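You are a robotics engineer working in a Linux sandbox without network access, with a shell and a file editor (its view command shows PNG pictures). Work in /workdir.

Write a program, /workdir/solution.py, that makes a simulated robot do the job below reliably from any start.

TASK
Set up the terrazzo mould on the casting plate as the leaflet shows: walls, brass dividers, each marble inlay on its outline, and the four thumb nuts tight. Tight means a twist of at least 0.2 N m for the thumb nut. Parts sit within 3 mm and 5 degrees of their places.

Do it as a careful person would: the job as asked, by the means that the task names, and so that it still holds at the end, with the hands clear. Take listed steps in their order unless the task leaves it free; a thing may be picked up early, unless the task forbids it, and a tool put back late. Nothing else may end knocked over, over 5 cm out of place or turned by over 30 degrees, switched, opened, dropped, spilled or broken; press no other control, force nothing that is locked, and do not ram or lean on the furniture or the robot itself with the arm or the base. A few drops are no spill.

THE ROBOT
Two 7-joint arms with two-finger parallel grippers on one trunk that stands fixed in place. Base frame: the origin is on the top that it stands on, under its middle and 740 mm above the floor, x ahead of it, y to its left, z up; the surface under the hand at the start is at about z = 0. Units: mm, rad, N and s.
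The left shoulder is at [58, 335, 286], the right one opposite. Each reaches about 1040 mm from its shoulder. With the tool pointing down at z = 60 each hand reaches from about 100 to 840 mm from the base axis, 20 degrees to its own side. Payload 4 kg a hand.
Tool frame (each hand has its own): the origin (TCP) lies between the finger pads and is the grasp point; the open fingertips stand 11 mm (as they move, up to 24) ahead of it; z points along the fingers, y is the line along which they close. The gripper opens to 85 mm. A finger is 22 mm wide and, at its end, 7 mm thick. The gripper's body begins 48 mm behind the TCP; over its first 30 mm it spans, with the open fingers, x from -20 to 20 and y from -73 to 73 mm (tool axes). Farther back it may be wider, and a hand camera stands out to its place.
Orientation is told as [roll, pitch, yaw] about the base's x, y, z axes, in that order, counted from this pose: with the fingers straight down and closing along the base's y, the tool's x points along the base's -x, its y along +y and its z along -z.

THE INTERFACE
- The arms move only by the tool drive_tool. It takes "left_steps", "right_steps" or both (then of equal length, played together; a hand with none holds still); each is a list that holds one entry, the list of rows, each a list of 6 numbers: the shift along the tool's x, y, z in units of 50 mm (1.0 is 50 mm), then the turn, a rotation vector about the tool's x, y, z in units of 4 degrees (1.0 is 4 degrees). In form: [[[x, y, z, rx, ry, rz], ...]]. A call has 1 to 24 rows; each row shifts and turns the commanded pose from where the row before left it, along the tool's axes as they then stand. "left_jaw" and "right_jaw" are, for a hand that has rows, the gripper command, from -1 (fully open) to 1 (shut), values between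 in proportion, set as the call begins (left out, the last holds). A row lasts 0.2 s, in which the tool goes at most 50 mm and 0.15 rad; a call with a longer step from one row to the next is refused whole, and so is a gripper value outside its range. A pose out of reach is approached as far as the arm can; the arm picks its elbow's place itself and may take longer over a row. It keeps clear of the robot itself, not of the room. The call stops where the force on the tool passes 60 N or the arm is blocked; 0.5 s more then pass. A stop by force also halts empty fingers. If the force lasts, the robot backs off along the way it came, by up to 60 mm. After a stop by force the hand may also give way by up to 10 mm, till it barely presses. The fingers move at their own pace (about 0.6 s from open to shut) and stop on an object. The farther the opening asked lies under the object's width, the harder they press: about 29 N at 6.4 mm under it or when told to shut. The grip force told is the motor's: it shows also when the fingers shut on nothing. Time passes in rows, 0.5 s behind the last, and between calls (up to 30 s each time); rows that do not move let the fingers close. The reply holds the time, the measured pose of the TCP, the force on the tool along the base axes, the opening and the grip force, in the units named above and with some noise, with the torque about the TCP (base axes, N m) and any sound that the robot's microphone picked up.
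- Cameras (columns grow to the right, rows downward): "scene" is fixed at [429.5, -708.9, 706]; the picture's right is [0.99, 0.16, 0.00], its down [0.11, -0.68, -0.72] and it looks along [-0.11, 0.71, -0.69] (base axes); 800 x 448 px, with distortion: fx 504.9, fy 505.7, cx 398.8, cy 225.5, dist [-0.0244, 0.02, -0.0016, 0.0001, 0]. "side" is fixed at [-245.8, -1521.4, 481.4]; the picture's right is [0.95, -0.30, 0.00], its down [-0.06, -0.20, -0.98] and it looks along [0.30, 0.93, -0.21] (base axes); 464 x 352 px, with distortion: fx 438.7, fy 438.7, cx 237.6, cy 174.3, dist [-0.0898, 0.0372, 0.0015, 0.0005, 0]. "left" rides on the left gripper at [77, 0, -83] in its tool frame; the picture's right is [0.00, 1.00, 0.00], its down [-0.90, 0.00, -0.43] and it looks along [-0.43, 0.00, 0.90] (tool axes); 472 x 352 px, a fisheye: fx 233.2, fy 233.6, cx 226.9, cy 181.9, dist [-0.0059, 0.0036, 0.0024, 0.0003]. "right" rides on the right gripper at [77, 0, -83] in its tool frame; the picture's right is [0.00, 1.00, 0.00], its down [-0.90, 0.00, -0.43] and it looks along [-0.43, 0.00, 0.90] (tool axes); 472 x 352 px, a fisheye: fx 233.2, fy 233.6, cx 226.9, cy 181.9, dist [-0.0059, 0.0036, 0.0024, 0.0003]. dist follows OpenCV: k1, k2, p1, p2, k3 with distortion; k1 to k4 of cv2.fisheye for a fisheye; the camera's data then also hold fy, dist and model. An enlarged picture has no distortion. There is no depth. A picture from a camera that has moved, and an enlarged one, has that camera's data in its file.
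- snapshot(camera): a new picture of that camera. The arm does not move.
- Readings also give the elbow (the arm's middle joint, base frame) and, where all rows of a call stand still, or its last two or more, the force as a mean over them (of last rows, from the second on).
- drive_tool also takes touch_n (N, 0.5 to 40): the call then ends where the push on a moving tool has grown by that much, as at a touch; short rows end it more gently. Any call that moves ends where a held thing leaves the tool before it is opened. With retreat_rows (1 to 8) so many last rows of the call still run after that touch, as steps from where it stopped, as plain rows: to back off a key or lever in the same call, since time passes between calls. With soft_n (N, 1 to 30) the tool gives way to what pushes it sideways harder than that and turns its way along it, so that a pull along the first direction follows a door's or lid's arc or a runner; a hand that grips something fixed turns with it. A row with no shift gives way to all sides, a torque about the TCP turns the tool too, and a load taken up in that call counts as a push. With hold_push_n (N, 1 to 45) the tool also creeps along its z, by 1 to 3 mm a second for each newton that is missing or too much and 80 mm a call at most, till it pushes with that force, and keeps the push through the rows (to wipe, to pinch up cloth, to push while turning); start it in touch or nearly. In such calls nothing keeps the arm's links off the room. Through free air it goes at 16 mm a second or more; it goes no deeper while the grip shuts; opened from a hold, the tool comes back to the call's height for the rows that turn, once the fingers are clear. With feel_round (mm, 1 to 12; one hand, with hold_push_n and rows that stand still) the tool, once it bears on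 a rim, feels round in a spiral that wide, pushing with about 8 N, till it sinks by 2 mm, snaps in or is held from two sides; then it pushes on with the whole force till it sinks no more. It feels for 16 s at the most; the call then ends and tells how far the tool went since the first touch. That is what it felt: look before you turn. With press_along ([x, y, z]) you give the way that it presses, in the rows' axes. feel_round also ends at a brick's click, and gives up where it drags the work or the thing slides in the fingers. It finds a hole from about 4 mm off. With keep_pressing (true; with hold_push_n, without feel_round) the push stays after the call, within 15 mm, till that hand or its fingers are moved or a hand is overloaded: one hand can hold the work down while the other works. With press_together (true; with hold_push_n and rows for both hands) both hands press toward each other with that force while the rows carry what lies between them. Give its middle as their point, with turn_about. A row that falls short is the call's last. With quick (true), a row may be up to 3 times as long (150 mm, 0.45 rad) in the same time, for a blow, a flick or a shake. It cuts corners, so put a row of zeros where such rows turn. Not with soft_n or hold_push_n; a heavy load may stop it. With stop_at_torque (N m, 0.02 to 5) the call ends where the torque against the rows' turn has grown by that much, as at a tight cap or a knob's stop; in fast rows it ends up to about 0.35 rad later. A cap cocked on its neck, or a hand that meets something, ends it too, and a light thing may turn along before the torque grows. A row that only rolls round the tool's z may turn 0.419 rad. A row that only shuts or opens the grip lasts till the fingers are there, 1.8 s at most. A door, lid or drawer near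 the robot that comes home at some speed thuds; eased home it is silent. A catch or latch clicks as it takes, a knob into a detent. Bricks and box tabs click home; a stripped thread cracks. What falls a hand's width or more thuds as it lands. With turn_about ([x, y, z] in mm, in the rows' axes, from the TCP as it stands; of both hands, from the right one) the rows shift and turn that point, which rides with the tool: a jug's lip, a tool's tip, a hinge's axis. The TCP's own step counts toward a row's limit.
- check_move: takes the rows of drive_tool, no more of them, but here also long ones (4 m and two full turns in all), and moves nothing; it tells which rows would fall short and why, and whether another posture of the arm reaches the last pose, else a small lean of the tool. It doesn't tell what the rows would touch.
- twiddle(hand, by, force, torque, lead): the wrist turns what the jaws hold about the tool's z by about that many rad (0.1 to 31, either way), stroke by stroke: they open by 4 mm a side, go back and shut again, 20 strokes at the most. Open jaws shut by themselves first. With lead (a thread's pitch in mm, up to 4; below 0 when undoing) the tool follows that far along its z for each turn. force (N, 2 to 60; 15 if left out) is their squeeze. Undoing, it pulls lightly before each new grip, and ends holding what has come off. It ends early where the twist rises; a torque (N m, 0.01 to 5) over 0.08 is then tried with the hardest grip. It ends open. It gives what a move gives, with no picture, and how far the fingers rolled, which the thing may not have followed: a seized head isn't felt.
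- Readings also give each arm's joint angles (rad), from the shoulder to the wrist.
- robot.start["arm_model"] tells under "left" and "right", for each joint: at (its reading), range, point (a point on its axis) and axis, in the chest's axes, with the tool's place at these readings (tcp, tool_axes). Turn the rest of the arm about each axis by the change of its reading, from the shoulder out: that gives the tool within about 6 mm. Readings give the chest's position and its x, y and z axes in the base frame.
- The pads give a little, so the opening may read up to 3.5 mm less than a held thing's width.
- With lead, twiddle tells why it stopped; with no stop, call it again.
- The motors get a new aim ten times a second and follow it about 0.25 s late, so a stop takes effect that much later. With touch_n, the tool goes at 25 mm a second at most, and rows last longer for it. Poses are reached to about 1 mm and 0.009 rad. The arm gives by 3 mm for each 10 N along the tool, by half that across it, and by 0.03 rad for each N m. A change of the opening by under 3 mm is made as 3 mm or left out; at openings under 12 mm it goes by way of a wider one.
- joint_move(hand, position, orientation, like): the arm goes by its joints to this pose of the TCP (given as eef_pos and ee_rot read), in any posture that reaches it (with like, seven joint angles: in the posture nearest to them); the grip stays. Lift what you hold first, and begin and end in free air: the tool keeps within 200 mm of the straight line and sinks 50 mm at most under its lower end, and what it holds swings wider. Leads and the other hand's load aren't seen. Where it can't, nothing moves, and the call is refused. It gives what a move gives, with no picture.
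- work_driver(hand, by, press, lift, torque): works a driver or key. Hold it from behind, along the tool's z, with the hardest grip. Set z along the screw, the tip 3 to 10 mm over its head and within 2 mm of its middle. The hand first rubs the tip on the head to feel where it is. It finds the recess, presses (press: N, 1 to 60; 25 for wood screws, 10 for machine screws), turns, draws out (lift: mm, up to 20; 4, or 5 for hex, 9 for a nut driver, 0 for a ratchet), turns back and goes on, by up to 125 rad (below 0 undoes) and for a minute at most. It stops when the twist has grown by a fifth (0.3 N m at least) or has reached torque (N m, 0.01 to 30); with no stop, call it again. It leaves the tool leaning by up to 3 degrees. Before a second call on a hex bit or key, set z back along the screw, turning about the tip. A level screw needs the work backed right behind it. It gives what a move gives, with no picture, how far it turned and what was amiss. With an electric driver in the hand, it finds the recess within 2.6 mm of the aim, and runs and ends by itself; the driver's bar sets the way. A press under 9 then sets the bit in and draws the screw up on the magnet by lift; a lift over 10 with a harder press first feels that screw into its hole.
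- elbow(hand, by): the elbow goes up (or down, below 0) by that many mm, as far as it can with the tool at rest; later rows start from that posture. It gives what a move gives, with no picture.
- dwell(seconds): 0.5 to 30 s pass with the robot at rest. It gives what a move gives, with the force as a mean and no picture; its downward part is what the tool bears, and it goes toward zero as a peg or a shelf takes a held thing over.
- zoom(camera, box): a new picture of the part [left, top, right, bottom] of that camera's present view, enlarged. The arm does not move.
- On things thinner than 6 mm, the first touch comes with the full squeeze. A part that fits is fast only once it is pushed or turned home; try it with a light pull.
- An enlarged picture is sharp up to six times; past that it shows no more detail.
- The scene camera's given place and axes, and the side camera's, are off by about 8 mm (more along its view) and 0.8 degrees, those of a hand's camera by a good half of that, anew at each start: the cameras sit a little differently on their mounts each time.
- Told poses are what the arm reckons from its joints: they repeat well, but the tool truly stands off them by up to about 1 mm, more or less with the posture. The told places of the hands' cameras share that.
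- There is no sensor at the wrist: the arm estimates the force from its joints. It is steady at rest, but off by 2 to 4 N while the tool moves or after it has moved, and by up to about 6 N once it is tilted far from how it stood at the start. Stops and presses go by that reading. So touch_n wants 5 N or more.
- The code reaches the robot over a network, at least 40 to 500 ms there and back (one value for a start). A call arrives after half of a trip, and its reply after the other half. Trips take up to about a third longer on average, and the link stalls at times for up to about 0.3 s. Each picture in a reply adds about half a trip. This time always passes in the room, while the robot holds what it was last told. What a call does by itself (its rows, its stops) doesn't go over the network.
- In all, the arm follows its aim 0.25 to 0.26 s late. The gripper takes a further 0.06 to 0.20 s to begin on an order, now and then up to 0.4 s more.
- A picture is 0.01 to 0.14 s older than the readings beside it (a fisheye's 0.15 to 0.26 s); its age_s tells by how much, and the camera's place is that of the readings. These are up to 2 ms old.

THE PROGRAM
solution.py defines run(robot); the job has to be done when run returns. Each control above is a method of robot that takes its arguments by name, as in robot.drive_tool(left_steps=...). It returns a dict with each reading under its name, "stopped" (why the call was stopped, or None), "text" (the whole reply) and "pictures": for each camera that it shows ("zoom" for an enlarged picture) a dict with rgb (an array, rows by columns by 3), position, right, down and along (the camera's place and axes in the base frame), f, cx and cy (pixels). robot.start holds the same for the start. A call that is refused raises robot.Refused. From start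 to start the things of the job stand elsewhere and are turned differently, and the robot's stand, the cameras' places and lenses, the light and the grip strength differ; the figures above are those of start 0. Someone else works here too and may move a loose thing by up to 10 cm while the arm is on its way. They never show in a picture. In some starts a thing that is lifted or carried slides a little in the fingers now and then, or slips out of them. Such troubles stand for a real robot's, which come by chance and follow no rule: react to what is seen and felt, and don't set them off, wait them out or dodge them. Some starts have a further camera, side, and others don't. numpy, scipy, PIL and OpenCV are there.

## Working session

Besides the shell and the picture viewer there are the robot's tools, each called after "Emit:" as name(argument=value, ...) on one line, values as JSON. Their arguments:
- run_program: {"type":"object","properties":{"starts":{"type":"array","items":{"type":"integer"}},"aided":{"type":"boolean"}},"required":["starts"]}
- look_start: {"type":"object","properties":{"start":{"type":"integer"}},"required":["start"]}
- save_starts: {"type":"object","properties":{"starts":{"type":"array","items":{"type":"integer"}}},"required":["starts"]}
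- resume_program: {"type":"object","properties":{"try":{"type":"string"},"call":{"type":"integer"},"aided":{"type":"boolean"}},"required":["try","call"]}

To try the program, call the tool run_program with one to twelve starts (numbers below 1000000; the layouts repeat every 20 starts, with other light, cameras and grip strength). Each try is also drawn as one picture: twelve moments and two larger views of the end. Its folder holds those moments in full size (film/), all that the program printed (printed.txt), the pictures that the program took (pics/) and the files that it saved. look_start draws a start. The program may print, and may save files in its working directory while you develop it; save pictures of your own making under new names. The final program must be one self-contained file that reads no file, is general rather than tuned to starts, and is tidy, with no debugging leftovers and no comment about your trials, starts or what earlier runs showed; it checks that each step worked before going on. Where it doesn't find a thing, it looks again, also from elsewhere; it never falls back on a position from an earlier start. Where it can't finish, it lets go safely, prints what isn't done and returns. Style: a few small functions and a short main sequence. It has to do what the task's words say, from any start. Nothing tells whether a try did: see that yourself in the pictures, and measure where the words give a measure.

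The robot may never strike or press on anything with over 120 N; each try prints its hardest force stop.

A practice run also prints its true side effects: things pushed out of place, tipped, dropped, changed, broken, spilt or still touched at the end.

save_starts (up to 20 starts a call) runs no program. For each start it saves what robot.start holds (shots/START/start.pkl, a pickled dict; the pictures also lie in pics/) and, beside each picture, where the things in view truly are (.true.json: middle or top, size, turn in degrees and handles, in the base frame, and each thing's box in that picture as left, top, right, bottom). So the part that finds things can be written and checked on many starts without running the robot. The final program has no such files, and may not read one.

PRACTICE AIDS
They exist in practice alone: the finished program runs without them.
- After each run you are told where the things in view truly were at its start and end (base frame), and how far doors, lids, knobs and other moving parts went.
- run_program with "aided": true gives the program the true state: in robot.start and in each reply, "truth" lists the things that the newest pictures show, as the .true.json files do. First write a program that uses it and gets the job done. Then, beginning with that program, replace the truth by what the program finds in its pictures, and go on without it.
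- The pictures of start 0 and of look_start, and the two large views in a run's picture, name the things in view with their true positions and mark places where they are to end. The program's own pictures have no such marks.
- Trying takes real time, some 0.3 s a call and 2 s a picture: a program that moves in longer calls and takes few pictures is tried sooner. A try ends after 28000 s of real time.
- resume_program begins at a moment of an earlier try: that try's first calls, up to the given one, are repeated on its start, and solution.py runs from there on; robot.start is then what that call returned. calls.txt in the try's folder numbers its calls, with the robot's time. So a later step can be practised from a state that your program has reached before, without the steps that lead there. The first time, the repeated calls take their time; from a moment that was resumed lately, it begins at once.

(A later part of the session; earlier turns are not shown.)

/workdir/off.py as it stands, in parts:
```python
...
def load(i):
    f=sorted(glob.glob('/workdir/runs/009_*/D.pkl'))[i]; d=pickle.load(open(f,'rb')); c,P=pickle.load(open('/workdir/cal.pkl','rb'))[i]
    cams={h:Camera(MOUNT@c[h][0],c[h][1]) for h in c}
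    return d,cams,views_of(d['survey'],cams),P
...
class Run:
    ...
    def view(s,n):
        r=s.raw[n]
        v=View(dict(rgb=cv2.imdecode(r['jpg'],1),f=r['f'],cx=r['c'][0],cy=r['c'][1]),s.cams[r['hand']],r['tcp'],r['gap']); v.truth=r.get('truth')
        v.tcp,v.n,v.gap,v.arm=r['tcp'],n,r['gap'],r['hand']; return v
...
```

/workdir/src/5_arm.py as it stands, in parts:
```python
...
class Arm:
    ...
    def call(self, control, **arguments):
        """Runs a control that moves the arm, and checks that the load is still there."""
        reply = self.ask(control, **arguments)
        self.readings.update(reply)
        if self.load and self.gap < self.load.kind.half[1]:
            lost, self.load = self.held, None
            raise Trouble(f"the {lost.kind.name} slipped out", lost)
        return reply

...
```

```bash
cd /workdir && cat src/7_*.py src/8_*.py
```

```text
# ---------------------------------------------------------------- keeping track of the bench

class Bench:
    """The arms, and what is known of the things round them."""

    def __init__(self, robot):
        readings = dict(robot.start)
        self.arms = left, right = [Arm(robot, name, readings) for name in ("left", "right")]
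        left.mate, right.mate = right, left
        self.plate = None
        self.furniture, self.loose, self.placed = [], [], []
        self.doubted = []        # things seen from afar that a close look didn't bear out
        self.setbacks = []       # plans that didn't work for the part now in turn

    def solids(self, but=None):
        things = [thing for thing in self.furniture + self.loose + self.placed if thing is not but]
        return [TABLE, *TRUNK, *(arm.column for arm in self.arms), *solids_of(things)]

    def missing(self, kind):
        return kind.count - sum(thing.kind.part is kind for thing in self.loose + self.placed)

    def vacant(self, places):
        return [(kind, place) for kind, place in places
                if not any(thing.kind is kind and norm(between(self.plate @ place, thing.pose)[:3]) < 5 for thing in self.placed)]

    def on_plate(self, thing):
        return clearance(apply(thing.pose, thing.kind.skin) * [1, 1, 0], Thing(PLATE, self.plate).solids) < 0.5

    def park(self, arm):
        if norm(between(arm.pose, arm.rest)[:3]) > 15:
            arm.travel(arm.rest, self.solids(), lowest=150 if self.furniture else HIGH)

    def visit(self, arm, pose):
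        self.park(arm.mate)
        arm.travel(pose, self.solids(), lowest=0 if self.furniture else HIGH)

    def enter(self, views, kind, stands):
        """Notes missing parts of the kind that the views show; each stand is a lie of it and a height."""
        found = [thing for lie, floor in stands for thing in find(views, lie, floor, self.solids())]
        for thing in found:
            thing.score -= 0.1 * sum(old.kind is thing.kind and norm(between(old.pose, thing.pose)[:3]) < 8 for old in self.doubted)
        for thing in sorted(found, key=lambda thing: -thing.score):
            if thing.score > SURE and self.missing(kind) > 0 and room_round(thing, self.solids()) > -0.5:
                self.loose.append(thing)

    def take_stock(self, views, any_way=False):
        """Notes the missing parts that stand, or with any_way also lie, on the bench or the rack."""
        for kind in (kind for kind in PARTS if self.missing(kind) > 0):
            stands = [(lie, 0) for lie in [kind] + lies_of(kind) * any_way]
            if kind in DIVIDERS:
                stands += [(kind, RACK.height)] + [(lie, RACK_TOP) for lie in lies_of(kind) * any_way]
            self.enter(views, kind, stands)

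    def doubt(self, thing):
        self.loose.remove(thing)
        self.doubted.append(thing)

    def review(self, views):
        """Corrects the loose things that these views show, and forgets those that are gone."""
        for thing in list(self.loose):
            solids = self.solids(but=thing)
            if np.any([view.sees(apply(thing.pose, thing.kind.top), solids) for view in views], 0).mean() > 0.55:
                seen = examine(views, thing.kind, thing.pose, [8, 8, 0, 0, 0, 8 / thing.kind.half[0]], solids, 0.65)
                if seen.score < SURE * 0.8:
                    self.doubt(thing)
                else:
                    thing.pose = seen.pose

    def mould(self):
        """The plate with its walls and dividers, as one thing to look for."""
        parts = [Thing(thing.kind, inverse(self.plate) @ thing.pose) for thing in self.placed]
        edges = [moved_edges(part.pose, part.kind.edges) for part in parts if not part.kind.small]
        return Kind("mould", "white", PLATE.outline, 0, 2, 1, np.vstack([PLATE.edges, *edges]), core=solids_of(parts))

    def sight_place(self, views, target, solids):
        """The pose of a place on the plate as these views have it."""
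        seen = fit(views, self.mould(), self.plate, [3, 3, 0, 0, 0, 0.012], solids)
        if seen.score < 0.3:
            raise Trouble("the plate isn't seen")
        return seen.pose @ inverse(self.plate) @ target


def station(arm, x, y, spin):
    return frame(x, arm.side * y, HIGH, arm.side * spin) @ DOWN


def survey(bench, spin):
    views = []
    for arm in bench.arms:
        for x, y in ((380, 480), (340, 240), (400, 0)):
            bench.visit(arm, station(arm, x, y, spin))
            views += arm.wide_views()
    return views


def learn_camera(bench, arm, plate):
    """Calibrates the hand's camera on the plate's outlines; gives the plate's pose."""
    bearing, views = arm.polar(plate @ DOWN)[1], []
    marks = apply(plate, grid([-110, 110], [-50, 50], [0]))
    for spin, height, ahead in ((2.3, 200, -60), (1.5, 120, -20), (0.8, 200, 20), (-0.8, 200, 20), (-1.5, 120, -20), (-2.3, 200, -60)):
        pose = frame(*plate[:2, 3], height, bearing + spin) @ frame(ahead) @ DOWN
        pose = arm.unpolar(np.minimum(arm.polar(pose), [620, *[np.inf] * 5]))
        bench.park(arm.mate)
        arm.travel(pose, bench.solids(), lowest=0 if views else HIGH)
        arm.move(pose)
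        views.append(arm.view_of(marks))
    return calibrate(arm.camera, views, plate)


def look_round(bench):
    """Looks the bench over, learns the cameras on the plate and notes where things stand."""
    views = []
    for spin in (PI / 2, 0.4, -0.8):
        with contextlib.suppress(Trouble):
            views += survey(bench, spin)
            guess = find_plate(views)
            poses = [learn_camera(bench, arm, guess) for arm in bench.arms[::-1]]
            bench.plate = poses[0] @ motion(between(*poses) / 2)
            bench.furniture = [Thing(PLATE, bench.plate)]
            bench.furniture += find_furniture(views, bench.plate, bench.solids())
            return bench.take_stock(views)
    raise Trouble("the casting plate isn't found")


def lookout(bench, point, height, reach, spins):
    """The handiest arm and pose from which to look down on the point, if there is any."""
    stops = [(arm, frame(*point[:2], height, spin) @ frame(-reach - back) @ DOWN, back)
             for back in (0, 80, 160) for arm in bench.arms for spin in spins]
    stops = [(back + norm(between(arm.pose, pose) * [1, 1, 1, 0, 0, 30]) / 3, arm, pose) for arm, pose, back in stops
             if arm.strain(pose) < 2 and clearance(apply(pose, hand_points(85)), bench.solids()) > 20]
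    return [stop[1:] for stop in heapq.nsmallest(1, stops, key=lambda stop: stop[0])]


def look_from(bench, arm, pose):
    with contextlib.suppress(Trouble):
        bench.visit(arm, pose)
    arm.open_to(85)
    return arm.wide_views()


def search_near(bench, point):
    for height, reach in ((125, 50), (220, 70), (150, -30)):
        for stop in lookout(bench, point, height, reach, np.arange(12) * PI / 6):
            yield bench.take_stock(look_from(bench, *stop), any_way=True)


def search_bench(bench, spin):
    for arm, (x, y) in itertools.product(bench.arms, ((330, 110), (560, 330), (330, 560), (480, 60))):
        if arm.strain(station(arm, x, y, spin)) < np.inf:
            yield bench.take_stock(look_from(bench, arm, station(arm, x, y, spin)), any_way=True)


def search_plate(bench, kind):
    """Only views from several sides tell a part on the plate from the mould and the outlines."""
    stops = [stop for x, side in itertools.product((-70, 70), (1, -1))
             for stop in lookout(bench, apply(bench.plate, [x, 0, 0]), 150, 40, [heading(bench.plate) + side * PI / 2])]
    views = [view for stop in sorted(stops, key=lambda stop: stop[0].name) for view in look_from(bench, *stop)]
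    floors = PLATE_TOP + np.array([0, LONG_DIVIDER.height, SIDE_WALL.height])
    yield bench.enter(views, kind, list(itertools.product([kind] + lies_of(kind), floors)))


def look_for(bench, kind, lost=None):
    """Looks from one place after another, first where it was lost, till a missing part of the kind is found."""
    searches = [search_bench(bench, 0.3), search_plate(bench, kind), search_bench(bench, -1.2), search_bench(bench, 2.2)]
    if lost:
        searches.insert(0, search_near(bench, lost.pose[:3, 3]))
    wanted = bench.missing(kind)
    if not any(bench.missing(kind) < wanted for _ in itertools.chain(*searches)):
        bench.doubted.clear()
        raise Trouble(f"a {kind.name} isn't found")


# ---------------------------------------------------------------- taking a part

TOUCH = 7.0                      # N; the least push that the arm tells from its own noise
FAINT = 0.32                     # the least score of a part that is partly hidden by the fingers or the mould


def surroundings(kind, pose, margin):
    return apply(pose, grid(*np.outer(kind.half + (margin, margin, 0), (-1, 1))) + (0, 0, kind.half[2]))


def tried_enough(plan, setbacks):
    """Whether this very grasp has failed, or three others with the wrist in the same place."""
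    steps = [between(old.grasp @ frame(z=-WRIST), plan.grasp @ frame(z=-WRIST)) for old in setbacks if old.arm is plan.arm]
    return sum(3 if norm(step[3:]) < 0.1 and norm(step[:3]) < 3 else norm(step[:3]) < 30 for step in steps) >= 3


def choose(bench, things, target):
    """The best plan that an arm has a clear way to, and that way: for one of the things, else for what hems them in."""
    neighbours = [other for other in bench.loose if other not in things and other.kind not in DIVIDERS
                  and any(room_round(thing, other.solids) < 30 for thing in things)]
    for choice in (things, neighbours):
        plans = [plans_for(bench.arms, thing, target, bench.solids(but=thing)) for thing in choice]
        for plan in heapq.merge(*plans, key=lambda plan: plan.cost):
            if not tried_enough(plan, bench.setbacks):
                bench.park(plan.arm.mate)
                route = plan.arm.route(plan.hover, bench.solids())
                if route and plan.arm.reaches(route + [plan.grasp]):
                    return plan, route
                bench.setbacks.append(plan)
    bench.setbacks.clear()
    raise Trouble(f"no way to take a {things[0].kind.name}")


@contextlib.contextmanager
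def trying(bench, plan):
    """Notes the plan as a setback if it fails."""
    try:
        yield
    except Trouble:
        bench.setbacks.append(plan)
        raise


def approach(bench, kind, target):
    """Brings a hand over a loose part of the kind, has a close look at it and gives the plan to take it."""
    if not any(thing.kind.part is kind for thing in bench.loose):
        look_for(bench, kind)
    things = [thing for thing in bench.loose if thing.kind.part is kind]
    things, looked = [thing for thing in things if thing.kind.righted or bench.on_plate(thing)] or things, None
    for _ in range(3):
        plan, route = choose(bench, things, target)
        arm, thing = plan.arm, plan.thing
        if looked is arm and norm(between(arm.pose, plan.hover) / [20, 20, 20, 0.3, 0.3, 0.6]) < 1:
            break
        with trying(bench, plan):
            arm.open_to(max(plan.opening, 50))
            arm.follow(route)
            arm.move(plan.hover)
        bench.review([arm.view_of(surroundings(thing.kind, thing.pose, 22))])
        if thing not in bench.loose:
            raise Trouble(f"the {thing.kind.name} isn't where it was", thing)
        things, looked = [thing], arm
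    return plan


def last_look(bench, plan, slack, least):
    """Corrects the plan by what the hand sees from close by."""
    kind = plan.thing.kind
    seen = fit([plan.arm.view_of(surroundings(kind, plan.pose, 8))], kind.gripped, plan.pose, slack, bench.solids(but=plan.thing))
    if seen.score < least:
        bench.doubt(plan.thing)
        raise Trouble(f"the {kind.name} isn't where it was", plan.thing)
    plan.pose = plan.thing.pose = seen.pose


def reach_for(plan):
    """Lowers the open fingers round the thing; round a thin one, till they touch what it lies on."""
    arm, kind = plan.arm, plan.thing.kind
    arm.line(plan.grasp, step=3, touch_n=1.6 * TOUCH)
    if norm(between(arm.pose, plan.grasp)[:3]) > 3:
        raise Trouble(f"the fingers don't get round the {kind.name}")
    if kind.height < 6:
        arm.line(raised(plan.grasp, -5), step=0.5, touch_n=0.75 * TOUCH)
    else:
        arm.settle(plan.grasp)


def close_on(bench, plan):
    arm, kind = plan.arm, plan.thing.kind
    arm.open_to(0)
    try:
        if not max(1, width_of(kind) - 5) < arm.gap < width_of(kind) + 2:
            bench.doubt(plan.thing)
            raise Trouble(f"the fingers missed the {kind.name}", plan.thing)
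        centred = arm.pose @ inverse(plan.grip)
        plan.pose = centred @ motion(between(centred, plan.pose) * [1, 0, 1, 0, 1, 0])
        last_look(bench, plan, [1.5, 1.5, 0, 0, 0, 0.015], FAINT)
    except Trouble:
        arm.open_to(plan.opening)
        raise
    bench.loose.remove(plan.thing)
    arm.load = Thing(kind, inverse(arm.pose) @ plan.pose)


def pick(bench, plan):
    arm, kind = plan.arm, plan.thing.kind
    tips = apply(plan.grip, [0, 0, tip_reach(plan.opening)])[2]
    back = frame(*plan.way * (38 - tips) / plan.way[2])
    with trying(bench, plan):
        arm.open_to(plan.opening)
        arm.move(back @ plan.grasp)
        last_look(bench, plan, [2.5, 2.5, 0, 0, 0, 0.01 + 0.7 / kind.half[0]], SURE if kind.small else FAINT)
        arm.settle(back @ plan.grasp)
        reach_for(plan)
        close_on(bench, plan)
        arm.move(back @ arm.pose, step=8)


# ---------------------------------------------------------------- setting a part down

def let_go(arm, gap):
    arm.load = None
    arm.open_to(max(gap, arm.gap))
    start = arm.pose
    arm.drive([raised(start, height) for height in (3, 6, 10, 15, 20, 30, 45, 55, 55)])


def hand_over(bench, giver):
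    """Passes a long part that lay flat to the other hand, which takes it by its faces."""
    taker, load = giver.mate, righted(giver.load)
    options = [(giver.route(give, bench.solids(), 150), take) for give, take in meetings(giver, load)[:6]]
    route, take = next((option for option in options if option[0] and giver.reaches(option[0])), (None, None))
    giver.follow(route)
    giver.settle(route[-1])
    taker.open_to(width_of(load.kind) + 24)
    taker.travel(take @ frame(z=-70), bench.solids(), 150)
    giver.open_to(0)
    taker.move(take, step=8)
    taker.settle(take)
    taker.open_to(0)
    taker.load, giver.load = Thing(load.kind, inverse(taker.pose) @ giver.pose @ load.pose), None
    giver.open_to(giver.gap + 20)
    giver.move(giver.pose @ frame(z=-70), step=15)
    bench.park(giver)


def stand_up(bench, arm):
    """Readies a fallen load to be set down upright, if its grip allows; gives the arm that then holds it."""
    kind = arm.load.kind
    if kind.righted and not kind.small:
        hand_over(bench, arm)
        return arm.mate
    if kind.righted and rights(kind, inverse(arm.load.pose) @ frame(z=-0.8)):
        arm.load = righted(arm.load)
    return arm


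def set_down(bench, arm, target):
    """Stands the load on a free spot, from which it can be taken to the target."""
    kind, spot = arm.load.kind, free_spot(arm, target, bench.solids())
    end = arm.holding(spot)
    arm.travel(raised(end, 40), bench.solids())
    arm.move(raised(end, 20))
    arm.line(raised(end, -8), step=2, touch_n=TOUCH)
    bench.loose.append(Thing(kind, spot))
    let_go(arm, release_gap(kind) + 10)


# ---------------------------------------------------------------- setting a part in the mould

def held_as_seen(arm, views, solids):
    """The load as the views have it. It may have slid down or swung between the pads."""
    kind, pose = arm.load.kind, arm.held.pose
    pivot = frame(*(inverse(arm.load.pose) @ frame(z=tip_reach(arm.gap) - 6))[:3, 3] * [1, 0, 1])
    model, swing, best = kind.gripped.moved(inverse(pivot)), 0.13 * (abs(pivot[0, 3]) > 10), None
    ways = [(0, [0], [0.05, 1, 0.5, 0, 0, 0.012]), (0.1, [0, -5, -10, 5], [0.05, 1, 3, 0, swing, 0.012])]
    for margin, rises, slack in ways if kind.small else ways + [(0.2, [0, -5], [3, 1.5, 3, 0, 0.13, 0.015])]:
        seen = max((fit(views, model, raised(pose @ pivot, rise), slack, solids) for rise in rises), key=lambda thing: thing.score)
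        if best is None or seen.score > best.score + margin:
            best = Thing(kind, seen.pose @ inverse(pivot), seen.score)
    return best


def sight(bench, arm, target):
    """Notes how the load lies in the hand; gives the pose of its target as the same picture has it."""
    kind = arm.load.kind
    views = [arm.view_of(np.vstack([apply(arm.held.pose, kind.top * [1.25, 1, 1]), apply(target, grid([-45, 45], [-45, 45], [0]))]))]
    thing = held_as_seen(arm, views, bench.solids())
    if thing.score < FAINT:
        raise Trouble(f"the {kind.name} isn't seen in the hand")
    arm.load.pose = inverse(arm.pose) @ thing.pose
    return bench.sight_place(views, target, thing.solids)


def entry_height(kind):
    """How far over its place a thing first meets the mould."""
    return {SIDE_WALL: STUD, NUT: STUD - SIDE_WALL.height}.get(kind, SIDE_WALL.height)


def height_over(arm, target):
    """How far the higher end of the load is over its place."""
    return apply(inverse(target) @ arm.held.pose, np.outer((-1, 1), [arm.load.kind.half[0], 0, 0]))[:, 2].max()


def set_in(bench, arm, target):
    """Aims the load by sight and lowers it till it rests in its place, or a nut on its thread."""
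    kind, entry = arm.load.kind, entry_height(arm.load.kind)
    home = entry - 3 if kind is NUT else 2
    arm.travel(arm.holding(raised(target, entry + 21)), bench.solids())
    for nudge in ((0, 0), (0, 0), (1.2, 0), (-1.2, 0), (0, 1), (0, -1)):
        arm.move(arm.holding(raised(target, entry + 21)), step=10)
        seen = sight(bench, arm, target)
        arm.move(arm.holding(raised(seen, entry + 4)))
        seen = sight(bench, arm, target) @ frame(*nudge)
        arm.settle(arm.holding(raised(seen, entry + 4)))
        blocked = arm.line(arm.holding(raised(seen, entry - 9)), step=1.5, touch_n=TOUCH)
        if not blocked and kind is not NUT:
            arm.settle(arm.holding(raised(seen, entry - 9)))
            arm.line(arm.holding(raised(seen, -5)), step=2, touch_n=TOUCH)
        if height_over(arm, seen) > home:
            sight(bench, arm, target)
        if height_over(arm, seen) <= home:
            return
        arm.move(raised(arm.pose, entry + 8 - height_over(arm, seen)), step=4)
    raise Trouble(f"the {kind.name} doesn't go in")


def tighten(arm):
    """Runs the nut down its stud till it takes twice the twist that counts as tight."""
    nut, arm.load = arm.held, None
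    for _ in range(6):
        stopped = arm.call("twiddle", hand=arm.name, by=31, force=15, torque=0.4, lead=1.25)["stopped"]
        if "torque" in (stopped or ""):
            return
    raise Trouble("the thumb nut doesn't get tight", nut)


def inspect(bench, arm, kind, target, tolerance):
    """Enters the part as placed if it is seen in its place, else as loose."""
    views = [arm.view_of(surroundings(kind, target, 35))]
    place = bench.sight_place(views, target, Thing(kind, target).solids)
    seen = fit(views, kind.gripped, place, [5, 5, 0, 0, 0, 0.01 + 2 / kind.half[0]], bench.solids())
    if seen.score < FAINT:
        raise Trouble(f"the {kind.name} isn't seen in its place", Thing(kind, target))
    error = between(place, seen.pose)
    if norm(error[:2]) > tolerance or abs(error[5]) > np.radians(1.7 * tolerance):
        bench.loose.append(Thing(kind, target @ motion(error)))
        raise Trouble(f"the {kind.name} is off its place")
    bench.placed.append(Thing(kind, target))


# ---------------------------------------------------------------- the job

def free_hands(bench, target):
    """Raises the hands off the bench and sets down what they hold."""
    for arm in bench.arms:
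        if arm.pose[2, 3] < 110:
            arm.line(raised(arm.pose, 115 - arm.pose[2, 3]), step=6)
        if arm.load:
            bench.park(arm.mate)
            set_down(bench, arm, target)


def bring(bench, kind, target):
    """Takes a part of the kind to the target, or to a spot from which that is easier."""
    plan = approach(bench, kind, target)
    pick(bench, plan)
    arm, end = stand_up(bench, plan.arm), plan.target
    if arm is not plan.arm:
        _, end = best_target(arm, kind, inverse(arm.load.pose), target, bench.solids())
    if end is None or arm.load.kind is not kind:
        return set_down(bench, arm, target)
    with trying(bench, plan):
        set_in(bench, arm, end)
    if kind is NUT:
        tighten(arm)
    let_go(arm, release_gap(kind))
    inspect(bench, arm, kind, end, 2.0 if kind in INLAYS else 2.8)


def put(bench, kind, place):
    """Fills the place, and deals with whatever goes wrong on the way."""
    target, trouble, bench.setbacks = bench.plate @ place, None, []
    for _ in range(16):
        try:
            if trouble:
                free_hands(bench, target)
                if trouble.lost:
                    look_for(bench, trouble.lost.kind.part, trouble.lost)
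            trouble = None
            bring(bench, kind, target)
            if not bench.vacant([(kind, place)]):
                return
        except Trouble as caught:
            trouble = caught
    raise trouble or Trouble(f"the {kind.name} can't be brought to its place")


def check_inlays(bench):
    """Looks down on the mould and strikes off the inlays that have left their outlines."""
    stops = [(arm, bench.plate @ frame(0, 0, 115, side * PI / 2) @ frame(-65) @ DOWN) for arm in bench.arms for side in (1, -1)]
    arm, pose = min(stops, key=lambda stop: stop[0].strain(stop[1]) + norm(between(stop[0].pose, stop[1])[:3]) / 500)
    with contextlib.suppress(Trouble):
        bench.visit(arm, pose)
        arm.open_to(85)
        for thing in [thing for thing in bench.placed if thing.kind in INLAYS]:
            bench.placed.remove(thing)
            with contextlib.suppress(Trouble):
                inspect(bench, arm, thing.kind, thing.pose, 2.5)


def build(bench, places):
    """Fills the places in their order; once there are inlays, it checks that these have stayed."""
    for _ in range(4):
        for kind, place in bench.vacant(places):
            put(bench, kind, place)
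        if any(kind in INLAYS for kind, _ in places):
            check_inlays(bench)
        if not bench.vacant(places):
            return
    raise Trouble("the inlays don't stay on their outlines")


def withdraw(bench):
    with contextlib.suppress(Trouble):
        free_hands(bench, bench.plate)
    for arm in bench.arms:
        with contextlib.suppress(Trouble):
            bench.park(arm)


def run(robot):
    bench, places = Bench(robot), []
    try:
        look_round(bench)
        for step in STEPS:
            places += step
            build(bench, places)
    except Trouble as trouble:
        left = [kind.name for kind, _ in bench.vacant(sum(STEPS, []))]
        print(f"Not done, as {trouble}. Still to be set: {', '.join(left)}.")
    withdraw(bench)
```

```bash
cd /workdir && cat dev_tail.py inject_tail.py resume_tail.py; cat off.py; cat rep.sh ev.sh ctx.sh
```

```text
# ======== dev only
import sys as _sys, time as _time, pickle as _pickle, traceback as _tb
np.set_printoptions(precision=2, suppress=True, linewidth=200)
_S = {'n': 0, 'pic': 0, 'bench': None, 'views': []}
def _pp(T): return np.r_[T[:3, 3], np.degrees(Rotation.from_matrix(T[:3, :3]).as_euler('xyz'))].round(1).tolist()
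def _tw(a, b): t = between(a, b); return np.r_[t[:3], np.degrees(t[3:])].round(1).tolist()
def _log(*a): print(*a, file=_S['log'], flush=True)
class _Robot:
    def __init__(s, r): s.r = r; s.start = r.start; s.Refused = r.Refused
    def __getattr__(s, name):
        def f(**k):
            r = getattr(s.r, name)(**k); _S['n'] += 1
            hand = k.get('hand') or k.get('camera') or [x.split('_')[0] for x in k if x.endswith('_steps')][0]
            o = {a: (round(b, 2) if isinstance(b, float) else b) for a, b in k.items() if not a.endswith('_steps') and a not in ('hand', 'camera')}
            if name == 'check_move':
                if 'fall short' in r['text']: _log('     #%d check' % _S['n'], r['text'][:300])
            elif name == 'zoom': _S['pic'] += 1; _S['truth'] = r.get('truth')
            else:
                rows = k.get(hand + '_steps', [[]])[0]
                _log('     #%d %s %s%d' % (_S['n'], hand[0], '' if name == 'drive_tool' else name, len(rows)), o or '', 't%.0f' % r['time'], r[hand + '_eef_pos'], 'F', r[hand + '_contact_force'], 'g', r[hand + '_finger_gap'], ('LOWELBOW %s' % r[hand + '_elbow']) if r[hand + '_elbow'][2] < 260 else '', ('T', r[hand + '_torque'], r['text'].split('time')[0][:300]) if name == 'twiddle' else '',
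                     ('STOP ' + str(r['stopped']).replace('the force on the tool changed by as much as was asked', 'touch').split('; the commanded pose')[0][8:]) if r['stopped'] else '', {a: b for a, b in r.items() if not a.startswith(('left_', 'right_', 'chest')) and 'joints allow' not in a and 'stopped in' not in a and 'so far' not in a and a not in ('text', 'stopped', 'time', 'pictures', 'truth')} or '')
            return r
        return f
def _wrap(name, before=None, after=None, owner=None):
    f = getattr(owner, name) if owner else globals()[name]
    def g(*a, **k):
        if before: before(*a, **k)
        r = f(*a, **k)
        if after: after(r, *a, **k)
        return r
    setattr(owner, name, g) if owner else globals().__setitem__(name, g)
def _show(p):
    g = p.grip; tip = apply(g, [0, 0, tip_reach(width_of(p.thing.kind))])
    return '%s c%.1f off%.0f d%.0f p%.0f r%.0f o%.0f %s' % (p.arm.name, p.cost, tip[0], p.thing.kind.height - tip[2], np.degrees(np.arcsin(g[2, 0])), np.degrees(np.arcsin(g[2, 1])), p.opening, 'RELAY' if p.target is None else '')
def _saw(v, arm, box):
    v.number = _S['n']
    with open('views.pkl', 'ab') as f:
        _pickle.dump(dict(n=_S['n'], jpg=cv2.imencode('.png', v.raw)[1], f=v.focal, c=v.centre, truth=_S.get('truth'), hand=arm.name, tcp=arm.pose, gap=arm.gap), f)
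_vi = View.__init__
def _vinit(s, picture, *a): _vi(s, picture, *a); s.raw = picture['rgb']
View.__init__ = _vinit
def _true(t):
    tr = _S.get('truth') or []
    tr = tr.get('things', []) if isinstance(tr, dict) else tr
    c = apply(t.pose, [0, 0, t.kind.half[2]]); near = [x for x in tr if 'centre' in x and x['name'].split()[0] in t.kind.name]
    if not near: return ''
    x = min(near, key=lambda x: norm(c - x['centre'])); d = (x['centre'] - c) @ t.pose[:3, :3]
    return 'TRUE %s yaw %.0f tilt %s' % (d.round(1).tolist(), wrap(x.get('yaw', 0) - np.degrees(heading(t.pose)), 360 / (t.kind.symmetry or 360)), x.get('tilt'))
def _name(k): return k.name + ('/%d' % [norm((l.rest - k.rest).ravel()) < 1e-6 for l in lies_of(k.part)].index(True) if k.righted else '')
_K = {_name(k): k for k in PARTS + [PLATE, RACK, JAR, LEAFLET, BACK] + [l for p in PARTS for l in lies_of(p)]}
def _fitted(t, views, kind, guess, slack, solids=()):
    if _S['bench'].furniture and len(views) <= 3 and not _S.get('quiet'):
        _log('    fit', [v.number for v in views], _name(kind), '%.2f' % t.score, _pp(t.pose), 'd', _tw(guess, t.pose), _true(t))
        with open('fits.pkl', 'ab') as f: _pickle.dump(dict(views=[v.number for v in views], kind=_name(kind), guess=guess, slack=slack, pose=t.pose, score=t.score, solids=[(s.pose, s.half, s.corner) for s in solids]), f)
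def _state(b): return dict(n=_S['n'], plate=b.plate, cams={a.name: (a.camera.mount, a.camera.balance) for a in b.arms}, **{k: [(_name(t.kind), t.pose) for t in getattr(b, k)] for k in ('furniture', 'loose', 'placed')})
def _dump(b):
    with open('states.pkl', 'ab') as f: _pickle.dump(_state(b), f)
def _restore(b, st):
    K = _K; b.plate = st['plate']; _S['n'] = st['n']
    for a in b.arms: a.camera.mount, a.camera.balance = st['cams'][a.name]
    for k in ('furniture', 'loose', 'placed'): setattr(b, k, [Thing(K[n], p) for n, p in st[k]])
_wrap('__init__', after=lambda r, b, robot: _S.update(bench=b), owner=Bench)
_wrap('view', after=_saw, owner=Arm)
_wrap('fit', after=_fitted)
def _stock0(b, views, *a): _S.update(quiet=True, before=list(b.loose))
def _stock1(r, b, views, kind, *a): _S.update(quiet=False); _log('  found', kind.name, [v.number for v in views], [(_name(t.kind), round(float(t.score), 2), _pp(t.pose)[:3] + _pp(t.pose)[5:], _true(t)) for t in b.loose if t not in _S['before']])
_wrap('enter', _stock0, _stock1, owner=Bench)
_wrap('find_furniture', lambda *a: _S.update(quiet=True), lambda r, *a: (_S.update(quiet=False), _log('  furniture', [(t.kind.name, round(float(t.score), 2), _pp(t.pose)[:2]) for t in r])))
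def _held1(t, arm, views, solids):
    _S.update(quiet=False); _log('    held', views[0].number, t.kind.name, '%.2f' % t.score, _pp(t.pose), 'd', _tw(arm.held.pose, t.pose), _true(t))
    with open('fits.pkl', 'ab') as f: _pickle.dump(dict(views=[views[0].number], kind=t.kind.name, guess=arm.held.pose, slack=[0.05, 1, 1], pose=t.pose, score=t.score, solids=[(s.pose, s.half, s.corner) for s in solids]), f)
_wrap('held_as_seen', lambda *a: _S.update(quiet=True), _held1)
def _looking(b, kind, near=None):
    _log(' LOOK_FOR', kind.name, near and _pp(near.pose)[:3]); _dump(b); _S['looks'] = _S.get('looks', 0) + 1
    if _S.get('failed'): raise KeyboardInterrupt
def _lookfail(f):
    def g(*a):
        try: return f(*a)
        except Trouble: _S['failed'] = True; raise
    return g
look_for = _lookfail(look_for)
_wrap('look_for', _looking)
_ti = Trouble.__init__
def _tinit(s, what, lost=None): _ti(s, what, lost); _log('  !!', what[:150], 'call', _S['n'])
Trouble.__init__ = _tinit
_wrap('choose', after=lambda r, *a: _log('  plan', _name(r[0].thing.kind), _show(r[0]), _pp(r[0].pose)))
_wrap('put', lambda b, kind, place, *a: (_dump(b), _log('PUT', kind.name, _pp(place)[:2], 'call', _S['n'], 'real %.0f' % (_time.time() - _S['t0']))))
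for _n in ('pick', 'set_in', 'set_down', 'approach', 'tighten', 'inspect', 'free_hands', 'hand_over', 'check_inlays', 'withdraw'): _wrap(_n, lambda *a, _n=_n, **k: _log('  ' + _n))
_wrap('settle', after=lambda r, arm, goal: _log('    settled', _tw(arm.pose, goal)), owner=Arm)
_run = run
def run(robot):
    _S['log'] = open('log.txt', 'w'); _S['t0'] = _time.time()
    try: globals().get('_main', _run)(_Robot(robot))
    except (Trouble, KeyboardInterrupt) as t: _log('GAVE UP', t)
    except Exception: _log(_tb.format_exc()); print(_tb.format_exc()[-120:])
    _dump(_S['bench']); _log('END real %.0f cpu %.0f calls %d pics %d' % (_time.time() - _S['t0'], _time.process_time(), _S['n'], _S['pic']))
_rng = np.random.default_rng()
_P = {SIDE_WALL: .1, END_WALL: .15, LONG_DIVIDER: .3, SHORT_DIVIDER: .25, NUT: .45}
def _picked(r, b, plan): _S['drop'] = not _S.get('dropped') and _rng.random() < _P.get(plan.thing.kind, .25)
_wrap('pick', after=_picked)
_wrap('put', lambda *a: _S.update(dropped=False))
_follow0 = Arm.follow
def _follow(arm, route):
    if not (arm.load and route and _S.pop('drop', False)): return _follow0(arm, route)
    i = _rng.integers(len(route)); _S['dropped'] = True; k = arm.load.kind
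    tilt = motion(np.r_[0, 0, 0, unit(_rng.normal(size=2)) * [1, 1 if k.small else .1] * _rng.uniform(.1, .6), 0])
    pose = raised(route[i], 8) @ tilt
    if clearance(apply(pose, hand_points(45)), _S['bench'].solids()) < 4 or arm.strain(pose) > 3: pose = route[i]
    arm.drive(route[:i + 1]); arm.move(pose)
    lost, arm.load = arm.held, None; _log('DROP', k.name, _pp(lost.pose), 'on plate' if _S['bench'].on_plate(lost) else '')
    arm.open_to(arm.gap + 12); arm.open_to(0)
    raise Trouble('dropped', lost)
Arm.follow = _follow
def _main(robot):
    b = Bench(robot); look_round(b)
    for step in STEPS:
        for kind, place in step:
            try: put(b, kind, place)
            except (Trouble, KeyboardInterrupt) as t:
                _log('PUT FAILED', kind.name, t); _S.pop('failed', None)
                if not kind.small: return withdraw(b)
                with contextlib.suppress(Trouble): free_hands(b, b.plate)
        if step is INLAY_PLACES: check_inlays(b)
    check_inlays(b); _log('VACANT', len(b.vacant(sum(STEPS, [])))); withdraw(b)
def _resume(robot, tag, n):
    import glob
    d = '/workdir/runs/' + tag.replace('_', '_start'); st0 = _pickle.load(open('/workdir/shots/%s/start.pkl' % tag.split('_')[1], 'rb'))
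    robot.start = {**st0, **robot.start, 'pictures': st0['pictures'], 'arm_model': st0['arm_model']}
    b = Bench(robot); sts = []
    with open(d + '/states.pkl', 'rb') as f:
        with contextlib.suppress(EOFError):
            while True: sts.append(_pickle.load(f))
    _restore(b, [s for s in sts if s['n'] <= n][-1]); _S['n'] = n
    return b
import glob,pickle,time,json,sys
exec(''.join(open(f).read() for f in sorted(glob.glob('/workdir/src/[1-9]_*.py'))))
from u import grid as mosaic
np.set_printoptions(precision=3,suppress=True,linewidth=170)
def draw(view,things,solids=(),scale=1):
    im=np.clip(view.rgb,0,255).astype(np.uint8)[...,::-1].copy()
    if scale!=1: im=cv2.resize(im,None,fx=scale,fy=scale,interpolation=cv2.INTER_CUBIC)
    for t in things:
        tr=traces_of([view],t.kind,t.pose,solids)
        if not tr: continue
        tr=tr[0]
        w,c=tr.peaks(); s=(c*(abs(w)<1.2)).max(1)
        for p,k in zip((tr.pixels+.5)*scale-.5,s): cv2.circle(im,tuple(np.round(p).astype(int)),0 if scale<1.5 else 1,(0,255,0) if k>.5 else (255,0,255),-1)
    return im
def views_of(pics,cams): return [View(p,cams[p['hand']],p['tcp'],85) for p in pics]
MOUNT=frame(77,0,-83); MOUNT[:3,:3]=np.array([[0,1,0],[-np.cos(.4446),0,-np.sin(.4446)],[-np.sin(.4446),0,np.cos(.4446)]]).T
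def pp(T): return np.r_[T[:3,3],np.degrees(Rotation.from_matrix(T[:3,:3]).as_euler('xyz'))]
def load(i):
    f=sorted(glob.glob('/workdir/runs/009_*/D.pkl'))[i]; d=pickle.load(open(f,'rb')); c,P=pickle.load(open('/workdir/cal.pkl','rb'))[i]
    cams={h:Camera(MOUNT@c[h][0],c[h][1]) for h in c}
    return d,cams,views_of(d['survey'],cams),P
def rect(v,pose,xs,ys,s,step=10):
    us=np.arange(*xs,1/s); vs=np.arange(ys[1],ys[0],-1/s)
    X=apply(pose,np.stack(np.broadcast_arrays(us[None],vs[:,None],0),-1))
    im=np.clip(v.sample(v.pixels(X)),0,255).astype(np.uint8)[...,::-1].copy()
    for x in range(int(np.ceil(xs[0]/step))*step,int(xs[1]),step):
        c=int(round((x-xs[0])*s))
        if x%(2*step)==0: cv2.putText(im,str(x),(c-8,12),0,.35,(255,0,0))
        for y in range(int(np.ceil(ys[0]/step))*step,int(ys[1]),step):
            r=int(round((ys[1]-y)*s)); cv2.circle(im,(c,r),1,(255,0,0),-1)
            if y%(2*step)==0: cv2.putText(im,str(y),(1,r+4),0,.35,(255,0,0))
    return im
class FakeRobot:
    def __init__(s,i=0): s.start=pickle.load(open(f'/workdir/shots/{i}/start.pkl','rb'))
def fake_arms(i=0):
    r=FakeRobot(i); R=dict(r.start); return Bench(r).arms
def show(p):
    g=p.grip; pitch=np.degrees(np.arcsin(g[2,0])); roll=np.degrees(np.arcsin(g[2,1])); tip=apply(g,[0,0,tip_reach(width_of(p.thing.kind))])
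    return '%s c%.1f off%.0f d%.0f p%.0f r%.0f o%.0f %s'%(p.arm.name[0],p.cost,tip[0],p.thing.kind.height-tip[2],pitch,roll,p.opening-width_of(p.thing.kind),'RELAY' if p.target is None else '')
def stream(fn):
    out=[]
    with open(fn,'rb') as f:
        while True:
            try: out.append(pickle.load(f))
            except EOFError: return out
KINDS={k.name:k for k in PARTS+[PLATE,RACK,JAR,LEAFLET,BACK]}
KINDS.update({'%s/%d'%(p.name,i):l for p in PARTS for i,l in enumerate(lies_of(p))})
NAME={v:k for k,v in KINDS.items()}
class Run:
    def __init__(s,tag):
        s.dir=glob.glob('/workdir/runs/'+tag.replace('_','_start'))[0]; s.raw={v['n']:v for v in stream(s.dir+'/views.pkl')}; s.states=stream(s.dir+'/states.pkl')
        try: s.fits=stream(s.dir+'/fits.pkl')
        except FileNotFoundError: s.fits=[]
        s.cams={h:Camera(*c) for h,c in s.states[-1]['cams'].items()}
        for h,(m,_) in pickle.load(open('/workdir/recal.pkl','rb')).get(tag,{}).items(): s.cams[h].mount=m
    def view(s,n):
        r=s.raw[n]
        v=View(dict(rgb=cv2.imdecode(r['jpg'],1),f=r['f'],cx=r['c'][0],cy=r['c'][1]),s.cams[r['hand']],r['tcp'],r['gap']); v.truth=r.get('truth')
        v.tcp,v.n,v.gap,v.arm=r['tcp'],n,r['gap'],r['hand']; return v
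    def bench(s,n):
        st=[x for x in s.states if x['n']<=n][-1]; b=Bench(FakeRobot()); b.plate=st['plate']
        for a in b.arms: a.camera=s.cams[a.name]
        for k in ('furniture','loose','placed'): setattr(b,k,[Thing(KINDS[n],p) for n,p in st[k]])
        return b
    def overlay(s,n,scale=1):
        v=s.view(n); F=[f for f in s.fits if n in f['views']]; im=None
        base=np.clip(v.rgb,0,255).astype(np.uint8)[...,::-1]; im=cv2.resize(base,None,fx=scale,fy=scale,interpolation=cv2.INTER_CUBIC)
        for f in F:
            if any(g['kind']==f['kind'] and g['score']>f['score'] and norm(g['pose'][:3,3]-f['pose'][:3,3])<10 for g in F): continue
            k=KINDS.get(f['kind']) or s.bench(n).mould()
            if k in PARTS and f['slack'][2]>0: k=k.gripped
            for tr in traces_of([v],k,f['pose'],[Solid(*x) for x in f['solids']]):
                w,c=tr.peaks(); q=(c*(abs(w)<1.2)).max(1)
                for p,g in zip((tr.pixels+.5)*scale-.5,q): cv2.circle(im,tuple(np.round(p).astype(int)),0 if scale<1.5 else 1,(0,255,0) if g>.5 else (255,0,255),-1)
        cv2.putText(im,str(n),(4,16),0,.6,(0,0,255),2); return im
#!/bin/bash
# troubles per try
for d in runs/$1_start*; do echo "== ${d#runs/} $(grep -c ^PUT $d/log.txt) puts, $(grep -c set_down $d/log.txt) setdowns; $(tail -1 $d/log.txt)"; grep -E '^  !!|LOOK_FOR|GAVE|TRUTH|Error' $d/log.txt | cut -c1-150 | sed 's/^ *//' | tr '\n' ';' | cut -c1-${2:-700}; echo; done
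#!/bin/bash
# events per try
for d in runs/$1_start${2:-*}; do echo "== ${d#runs/}"; grep -E '^PUT FAILED|DROP|TOPPLE|!!|GAVE|Error|^END|hand_over|VACANT|found.*\[\(|LOWELBOW' $d/log.txt | grep -v -E "!! dropped|found.*\[5, 6, 8" | sed -E "s/^ *//; s/, / /g; s/-0\.0/0/g; s/\.[0-9]([] ])/\1/g; s/(found) [a-z ]*\[[0-9 ]* ([0-9]+)\]/\1 \2/" | cut -c1-${W:-120} | uniq | head -${N:-40}; done
#!/bin/bash
# ctx.sh TAG pattern before after [nth]
f=runs/${1/_/_start}/log.txt; n=$(grep -n -E "$2" $f | sed -n "${5:-1}p" | cut -d: -f1); sed -n "$((n-$3)),$((n+$4))p" $f | sed -E "s/\{'stopped.*//; s/the held thing left the tool/LEFT/; s/-0\.0/0/g; s/\.0([], ])/\1/g; s/, / /g; s/^ +/ /" | cut -c1-${W:-170}
```

```bash
cd /workdir && ls runs | sed 's/_start.*//' | uniq -c | tr '\n' ' '; echo; for d in runs/01[0-7]_*; do [ -f $d/log.txt ] && grep -H -E "slipped out" $d/log.txt | sed -E 's/runs\///; s/\/log.txt: *!! the//; s/slipped out//'; done | column -c 200; ls runs/017_start1; python - <<'E'
exec(open('/workdir/off.py').read())
r=Run('017_1'); v=r.view(sorted(r.raw)[-1]); print(v.rgb.shape,v.focal); print(v.truth[:3] if isinstance(v.truth,list) else v.truth)
E
```

```text
      1 002       1 003       1 004       1 005       1 006       1 007       1 008       6 009       2 010       2 011      10 012      12 013       6 014       1 015       1 016       8 017 
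calls.txt
film
film.png
fits.pkl
log.txt
pics
printed.txt
solution.py
states.pkl
views.pkl
(472, 472, 3) 395.7
[{'name': 'side wall', 'centre': [456.0, 0.0, 29.0], 'size': [306.0, 24.0, 28.0], 'yaw': 90.0, 'tilt': 0, 'foot_top_z': [15.0, 43.0]}, {'name': 'end wall', 'centre': [385.0, 121.0, 29.0], 'size': [123.0, 10.0, 28.0], 'yaw': 180.0, 'tilt': 0, 'foot_top_z': [15.0, 43.0]}, {'name': 'side wall', 'centre': [315.0, 1.0, 29.0], 'size': [306.0, 24.0, 28.0], 'yaw': -90.0, 'tilt': 0, 'foot_top_z': [15.0, 43.0]}]bash: column: command not found
```

```bash
cd /workdir && for d in runs/01[0-7]_*; do [ -f $d/log.txt ] && grep -H -E "slipped out" $d/log.txt | sed -E 's/runs\///; s/\/log.txt: *!! the//; s/slipped out//'; done | tr '\n' ';'; echo; grep -n "slipped out" -B9 runs/01[23]_*/log.txt | grep -E "divider|wall" | head -20 | cut -c1-200
```

```text
013_start11 thumb nut  call 825;013_start14 green round inlay  call 617;013_start15 short divider  call 295;013_start15 green round inlay  call 568;013_start15 thumb nut  call 689;013_start15 thumb nut  call 706;013_start15 thumb nut  call 810;013_start16 black hexagon inlay  call 435;013_start18 short divider  call 325;014_start16 short divider  call 306;014_start5 long divider  call 289;017_start18 side wall  call 144;017_start18 side wall  call 250;017_start18 side wall  call 287;
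runs/013_start15/log.txt-423-    fit [289] short divider 0.92 [283.9, -350.3, 6.0, -0.0, 0.0, 0.0] d [-0.6, -0.2, -0.0, 0.0, 0.0, -0.0] TRUE [1.1, 0.3, 0.0] yaw -0 tilt 0
runs/013_start15/log.txt-429-    fit [293] short divider 0.85 [283.9, -350.9, 6.0, -0.1, 0.0, 0.0] d [0.0, -0.5, 0.0, 0.0, -0.0, 0.1] TRUE [1.1, 0.8, 0.0] yaw -0 tilt 1
runs/013_start15/log.txt:432:  !! the short divider slipped out call 295
runs/013_start18/log.txt-474-    fit [324] short divider 0.79 [384.7, -420.5, 6.0, -0.1, -0.0, -0.1] d [0.0, -0.1, -0.0, 0.0, -0.0, -0.1] TRUE [0.3, 0.5, 0.0] yaw 0 tilt 0
runs/013_start18/log.txt:476:  !! the short divider slipped out call 325
```

```bash
cd /workdir && W=200 ./ctx.sh 013_15 "divider slipped" 5 12; echo; W=200 ./ctx.sh 013_18 "divider slipped" 4 12; echo; W=200 ./ctx.sh 014_5 "divider slipped" 4 3;echo; W=200 ./ctx.sh 014_16 "divider slipped" 4 3
```

```text
 settled [0.5 0 -0.4 0.1 -0.2 -0.1]
 #292 r 1 {'right_jaw': 1.0} t534 [323.5 -350.3 46.5] F [1.1 -1.7 -0.1] g 2.7   
 fit [293] short divider 0.85 [283.9 -350.9 6 -0.1 0 0] d [0 -0.5 0 0 0 0.1] TRUE [1.1 0.8 0] yaw -0 tilt 1
 #294 r 4  t536 [323.6 -350.8 68.1] F [0.4 0 -1.8] g 2.7   
 #295 r 24  t538 [460.9 -340.6 69.6] F [-0.1 -1.4 -1.3] g 0  STOP in row 7 (right hand): LEFT 
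 !! the short divider slipped out call 295
 recover
 #296 r 9  t541 [460.9 -340.3 115.3] F [0 -1 -1] g 0   
 LOOK_FOR short divider [ 421.65 -347.1    29.26]
 #297 r 5  t543 [421.3 -347.2 219.7] F [-0.1 -0.2 -1.2] g 0   
 #298 r 1 {'right_jaw': -1.0} t544 [421.4 -347.2 219.4] F [-0.1 -0.3 -1.2] g 85.2   
 find short divider 1 [(0.97 [412.9 -359.4 0 179.7])]
 find thumb nut 1 []
 approach
 plan right c0.9 off20 d18 p0 r0 o18  [412.9 -359.4 0 0 0 179.7]
 #302 r 1 {'right_jaw': -0.18} t550 [421.4 -347.2 219.4] F [0 -0.2 -1] g 50.1   
 #303 r 5  t552 [432.8 -359.4 117] F [0.8 -0.6 -0.6] g 50.1   
 #304 r 2  t553 [432.7 -359.6 117.2] F [0.2 -1.3 -1.1] g 50.1   

 settled [0 -0.1 0.2 0.1 0.1 0.1]
 #323 r 1 {'right_jaw': 1.0} t508 [404.6 -420.4 36.1] F [1.8 1 0.3] g 2.9   
 fit [324] short divider 0.79 [384.7 -420.5 6 -0.1 0 -0.1] d [0 -0.1 0 0 0 -0.1] TRUE [0.3 0.5 0] yaw 0 tilt 0
 #325 r 5  t509 [404.8 -419.9 68.6] F [1.6 -0.2 0.4] g 0  STOP in row 5 (right hand): LEFT 
 !! the short divider slipped out call 325
 recover
 #326 r 9  t511 [404.5 -420.1 115.4] F [1.4 0.9 0.8] g 0   
 LOOK_FOR short divider [ 384.94 -420.04   38.46]
 #327 r 5  t513 [384.6 -420.2 219.7] F [1.5 0.8 0.7] g 0   
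 #328 r 1 {'right_jaw': -1.0} t514 [384.7 -420.2 219.5] F [1.4 0.7 0.6] g 85.3   
 find short divider 1 [(0.97 [384.9 -419.9 6 179.4])]
 approach
 plan right c1.5 off20 d18 p0 r0 o18  [384.9 -419.9 6 0 0 179.4]
 #332 r 1 {'right_jaw': -0.18} t519 [384.7 -420.2 219.6] F [1.4 0.9 0.6] g 50.4   
 #333 r 5  t520 [404.9 -420 122.6] F [0.3 1.3 2.3] g 50.4   
 #334 r 2  t522 [404.9 -420 123.7] F [0.3 0.1 0.9] g 50.4   
 fit [335] short divider 0.96 [384.5 -420.4 6 0 0 179.5] d [0.4 0.6 0 0 0 0.2] TRUE [-0.5 -0.4 0] yaw 0 tilt 0

 fit [286] long divider/0 0.72 [517.2 -362 0 -0.1 0 89.8] d [-0.8 -0.3 0 0 0 -0.1] TRUE [1 0.2 0.4] yaw -180 tilt 90
 #287 r 6  t617 [516.9 -330.6 58] F [0.6 -0.8 0.2] g 24.1   {'stops so far': '1 the hardest at 60 N'}
 hand_over
 #289 r 24  t620 [494.5 -199.2 168.1] F [1.6 -0.3 -0.2] g 0  STOP in row 10 (right hand): LEFT {'heard': 'thud' 'stops so far': '1 the hardest at 60 N'}
 !! the long divider slipped out call 289
 free_hands
 LOOK_FOR long divider [510.4 -222.3 140.3]
 #290 r 7  t623 [485.7 -178.6 124.9] F [0.3 -0.4 1.9] g 0   {'stops so far': '1 the hardest at 60 N'}

 fit [303] short divider/0 0.70 [320 -424.2 0 -0.1 0 179] d [-0.1 -0.2 0 0 0 -0.5] TRUE [0 -0.2 0.4] yaw 0 tilt 89
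 #304 r 6  t501 [350.1 -423.7 58] F [0.4 -0.5 -3.3] g 24   
 hand_over
 #306 r 17  t505 [362.1 -78.5 214.9] F [0.2 1.4 -0.2] g 0  STOP in row 17 (right hand): LEFT {'heard': 'thud'}
 !! the short divider slipped out call 306
 free_hands
 LOOK_FOR short divider [331.6 -61.3 197.6]
 #307 r 21  t510 [331.4 -111.3 124.8] F [1.4 -1.1 -0.4] g 0   
```

```bash
cd /workdir && W=330 ./ctx.sh 017_18 "fell short" 7 2; python - <<'E'
import pickle
s=pickle.load(open('/workdir/shots/18/start.pkl','rb'))
for h in ('left','right'):
    m=s['arm_model'][h]; print(h,{k:m[k] for k in m})
E
sed -n '300,304p' runs/017_start18/calls.txt | cut -c1-300
```

```text
 found side wall [148 149] [('side wall/1' 0.78 [285.3 137.6 0 -179.4] 'TRUE [-116.7 -1.2 0] yaw 0 tilt 90')]
 approach
 #150 l 20  t320 [111.8 630.3 320.4] F [0.1 -0.6 2.1] g 85.3    
 plan black hexagon inlay right c1.3 off0 d18 p0 r0 o41  [175.1 95.2 0 0 0 108.3]
 #152 r 1 {'right_jaw': -0.18} t322 [111.1 -630.7 320.6] F [1.5 0.3 0.8] g 50.4    
 #153 r 24  t327 [399.7 -112.2 152.7] F [1.8 -0.1 0] g 50.4    
 #154 r 11  t328 [357.9 -43.6 136.7] F [1 0.8 0.2] g 50.4    {'right hand out of reach approached as far as the arm can': 'row 3 (row 3: joint 1 at its end (1 is at the shoulder); short by 21 mm and 0.07 rad)'}
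 !! the arm fell short call 154
 free_hands
 approach
left {'at': [0.36111, 0.66864, -0.38572, 1.02625, 0.23597, 1.48685, 2.45393], 'range': [[-3.05433, 3.05433], [-2.19911, 2.19911], [-3.05433, 3.05433], [0.03491, 2.53073], [-3.05433, 3.05433], [-2.04204, 2.04204], [-3.05433, 3.05433]], 'point': [[60.0, 330.0, -128.3], [61.9, 335.0, 0.0], [186.2, 294.9, 165.1], [304.3, 244.0, 331.7], [460.6, 106.9, 315.5], [541.9, 39.6, 306.5], [541.7, 39.5, 139.0]], 'axis': [[0.0, 0.0, -1.0], [0.3534, 0.9355, 0.0], [0.5799, -0.2191, 0.7846], [0.6036, 0.7624, -0.2332], [0.7684, -0.6343, -0.0849], [0.6365, 0.7712, -0.0003], [-0.0009, 0.0004, -1.0]], 'slides': [False, False, False, False, False, False, False], 'tcp': [541.5, 39.6, -3.0], 'tool_axes': [[-1.0, 0.0023, 0.0009], [0.0023, 1.0, 0.0004], [-0.0009, 0.0004, -1.0]]}
right {'at': [0.44087, 0.44698, 1.10584, 1.48266, -0.39951, 1.45578, -2.47156], 'range': [[-3.05433, 3.05433], [-2.19911, 2.19911], [-3.05433, 3.05433], [0.03491, 2.53073], [-3.05433, 3.05433], [-2.04204, 2.04204], [-3.05433, 3.05433]], 'point': [[60.0, -330.0, -128.3], [62.3, -334.9, 0.0], [147.3, -301.8, 189.7], [232.9, -258.2, 377.0], [398.6, -382.1, 350.8], [481.2, -447.3, 338.8], [481.5, -447.3, 171.4]], 'axis': [[0.0, 0.0, 1.0], [-0.4268, 0.9043, 0.0], [-0.3909, -0.1845, -0.9018], [0.5375, 0.7495, -0.3864], [-0.7787, 0.617, 0.1136], [0.6211, 0.7838, 0.0], [-0.001, 0.0007, 1.0]], 'slides': [False, False, False, False, False, False, False], 'tcp': [481.6, -447.4, 29.3], 'tool_axes': [[-1.0, 0.0, -0.001], [0.0, 1.0, -0.0007], [0.001, -0.0007, -1.0]]}
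```

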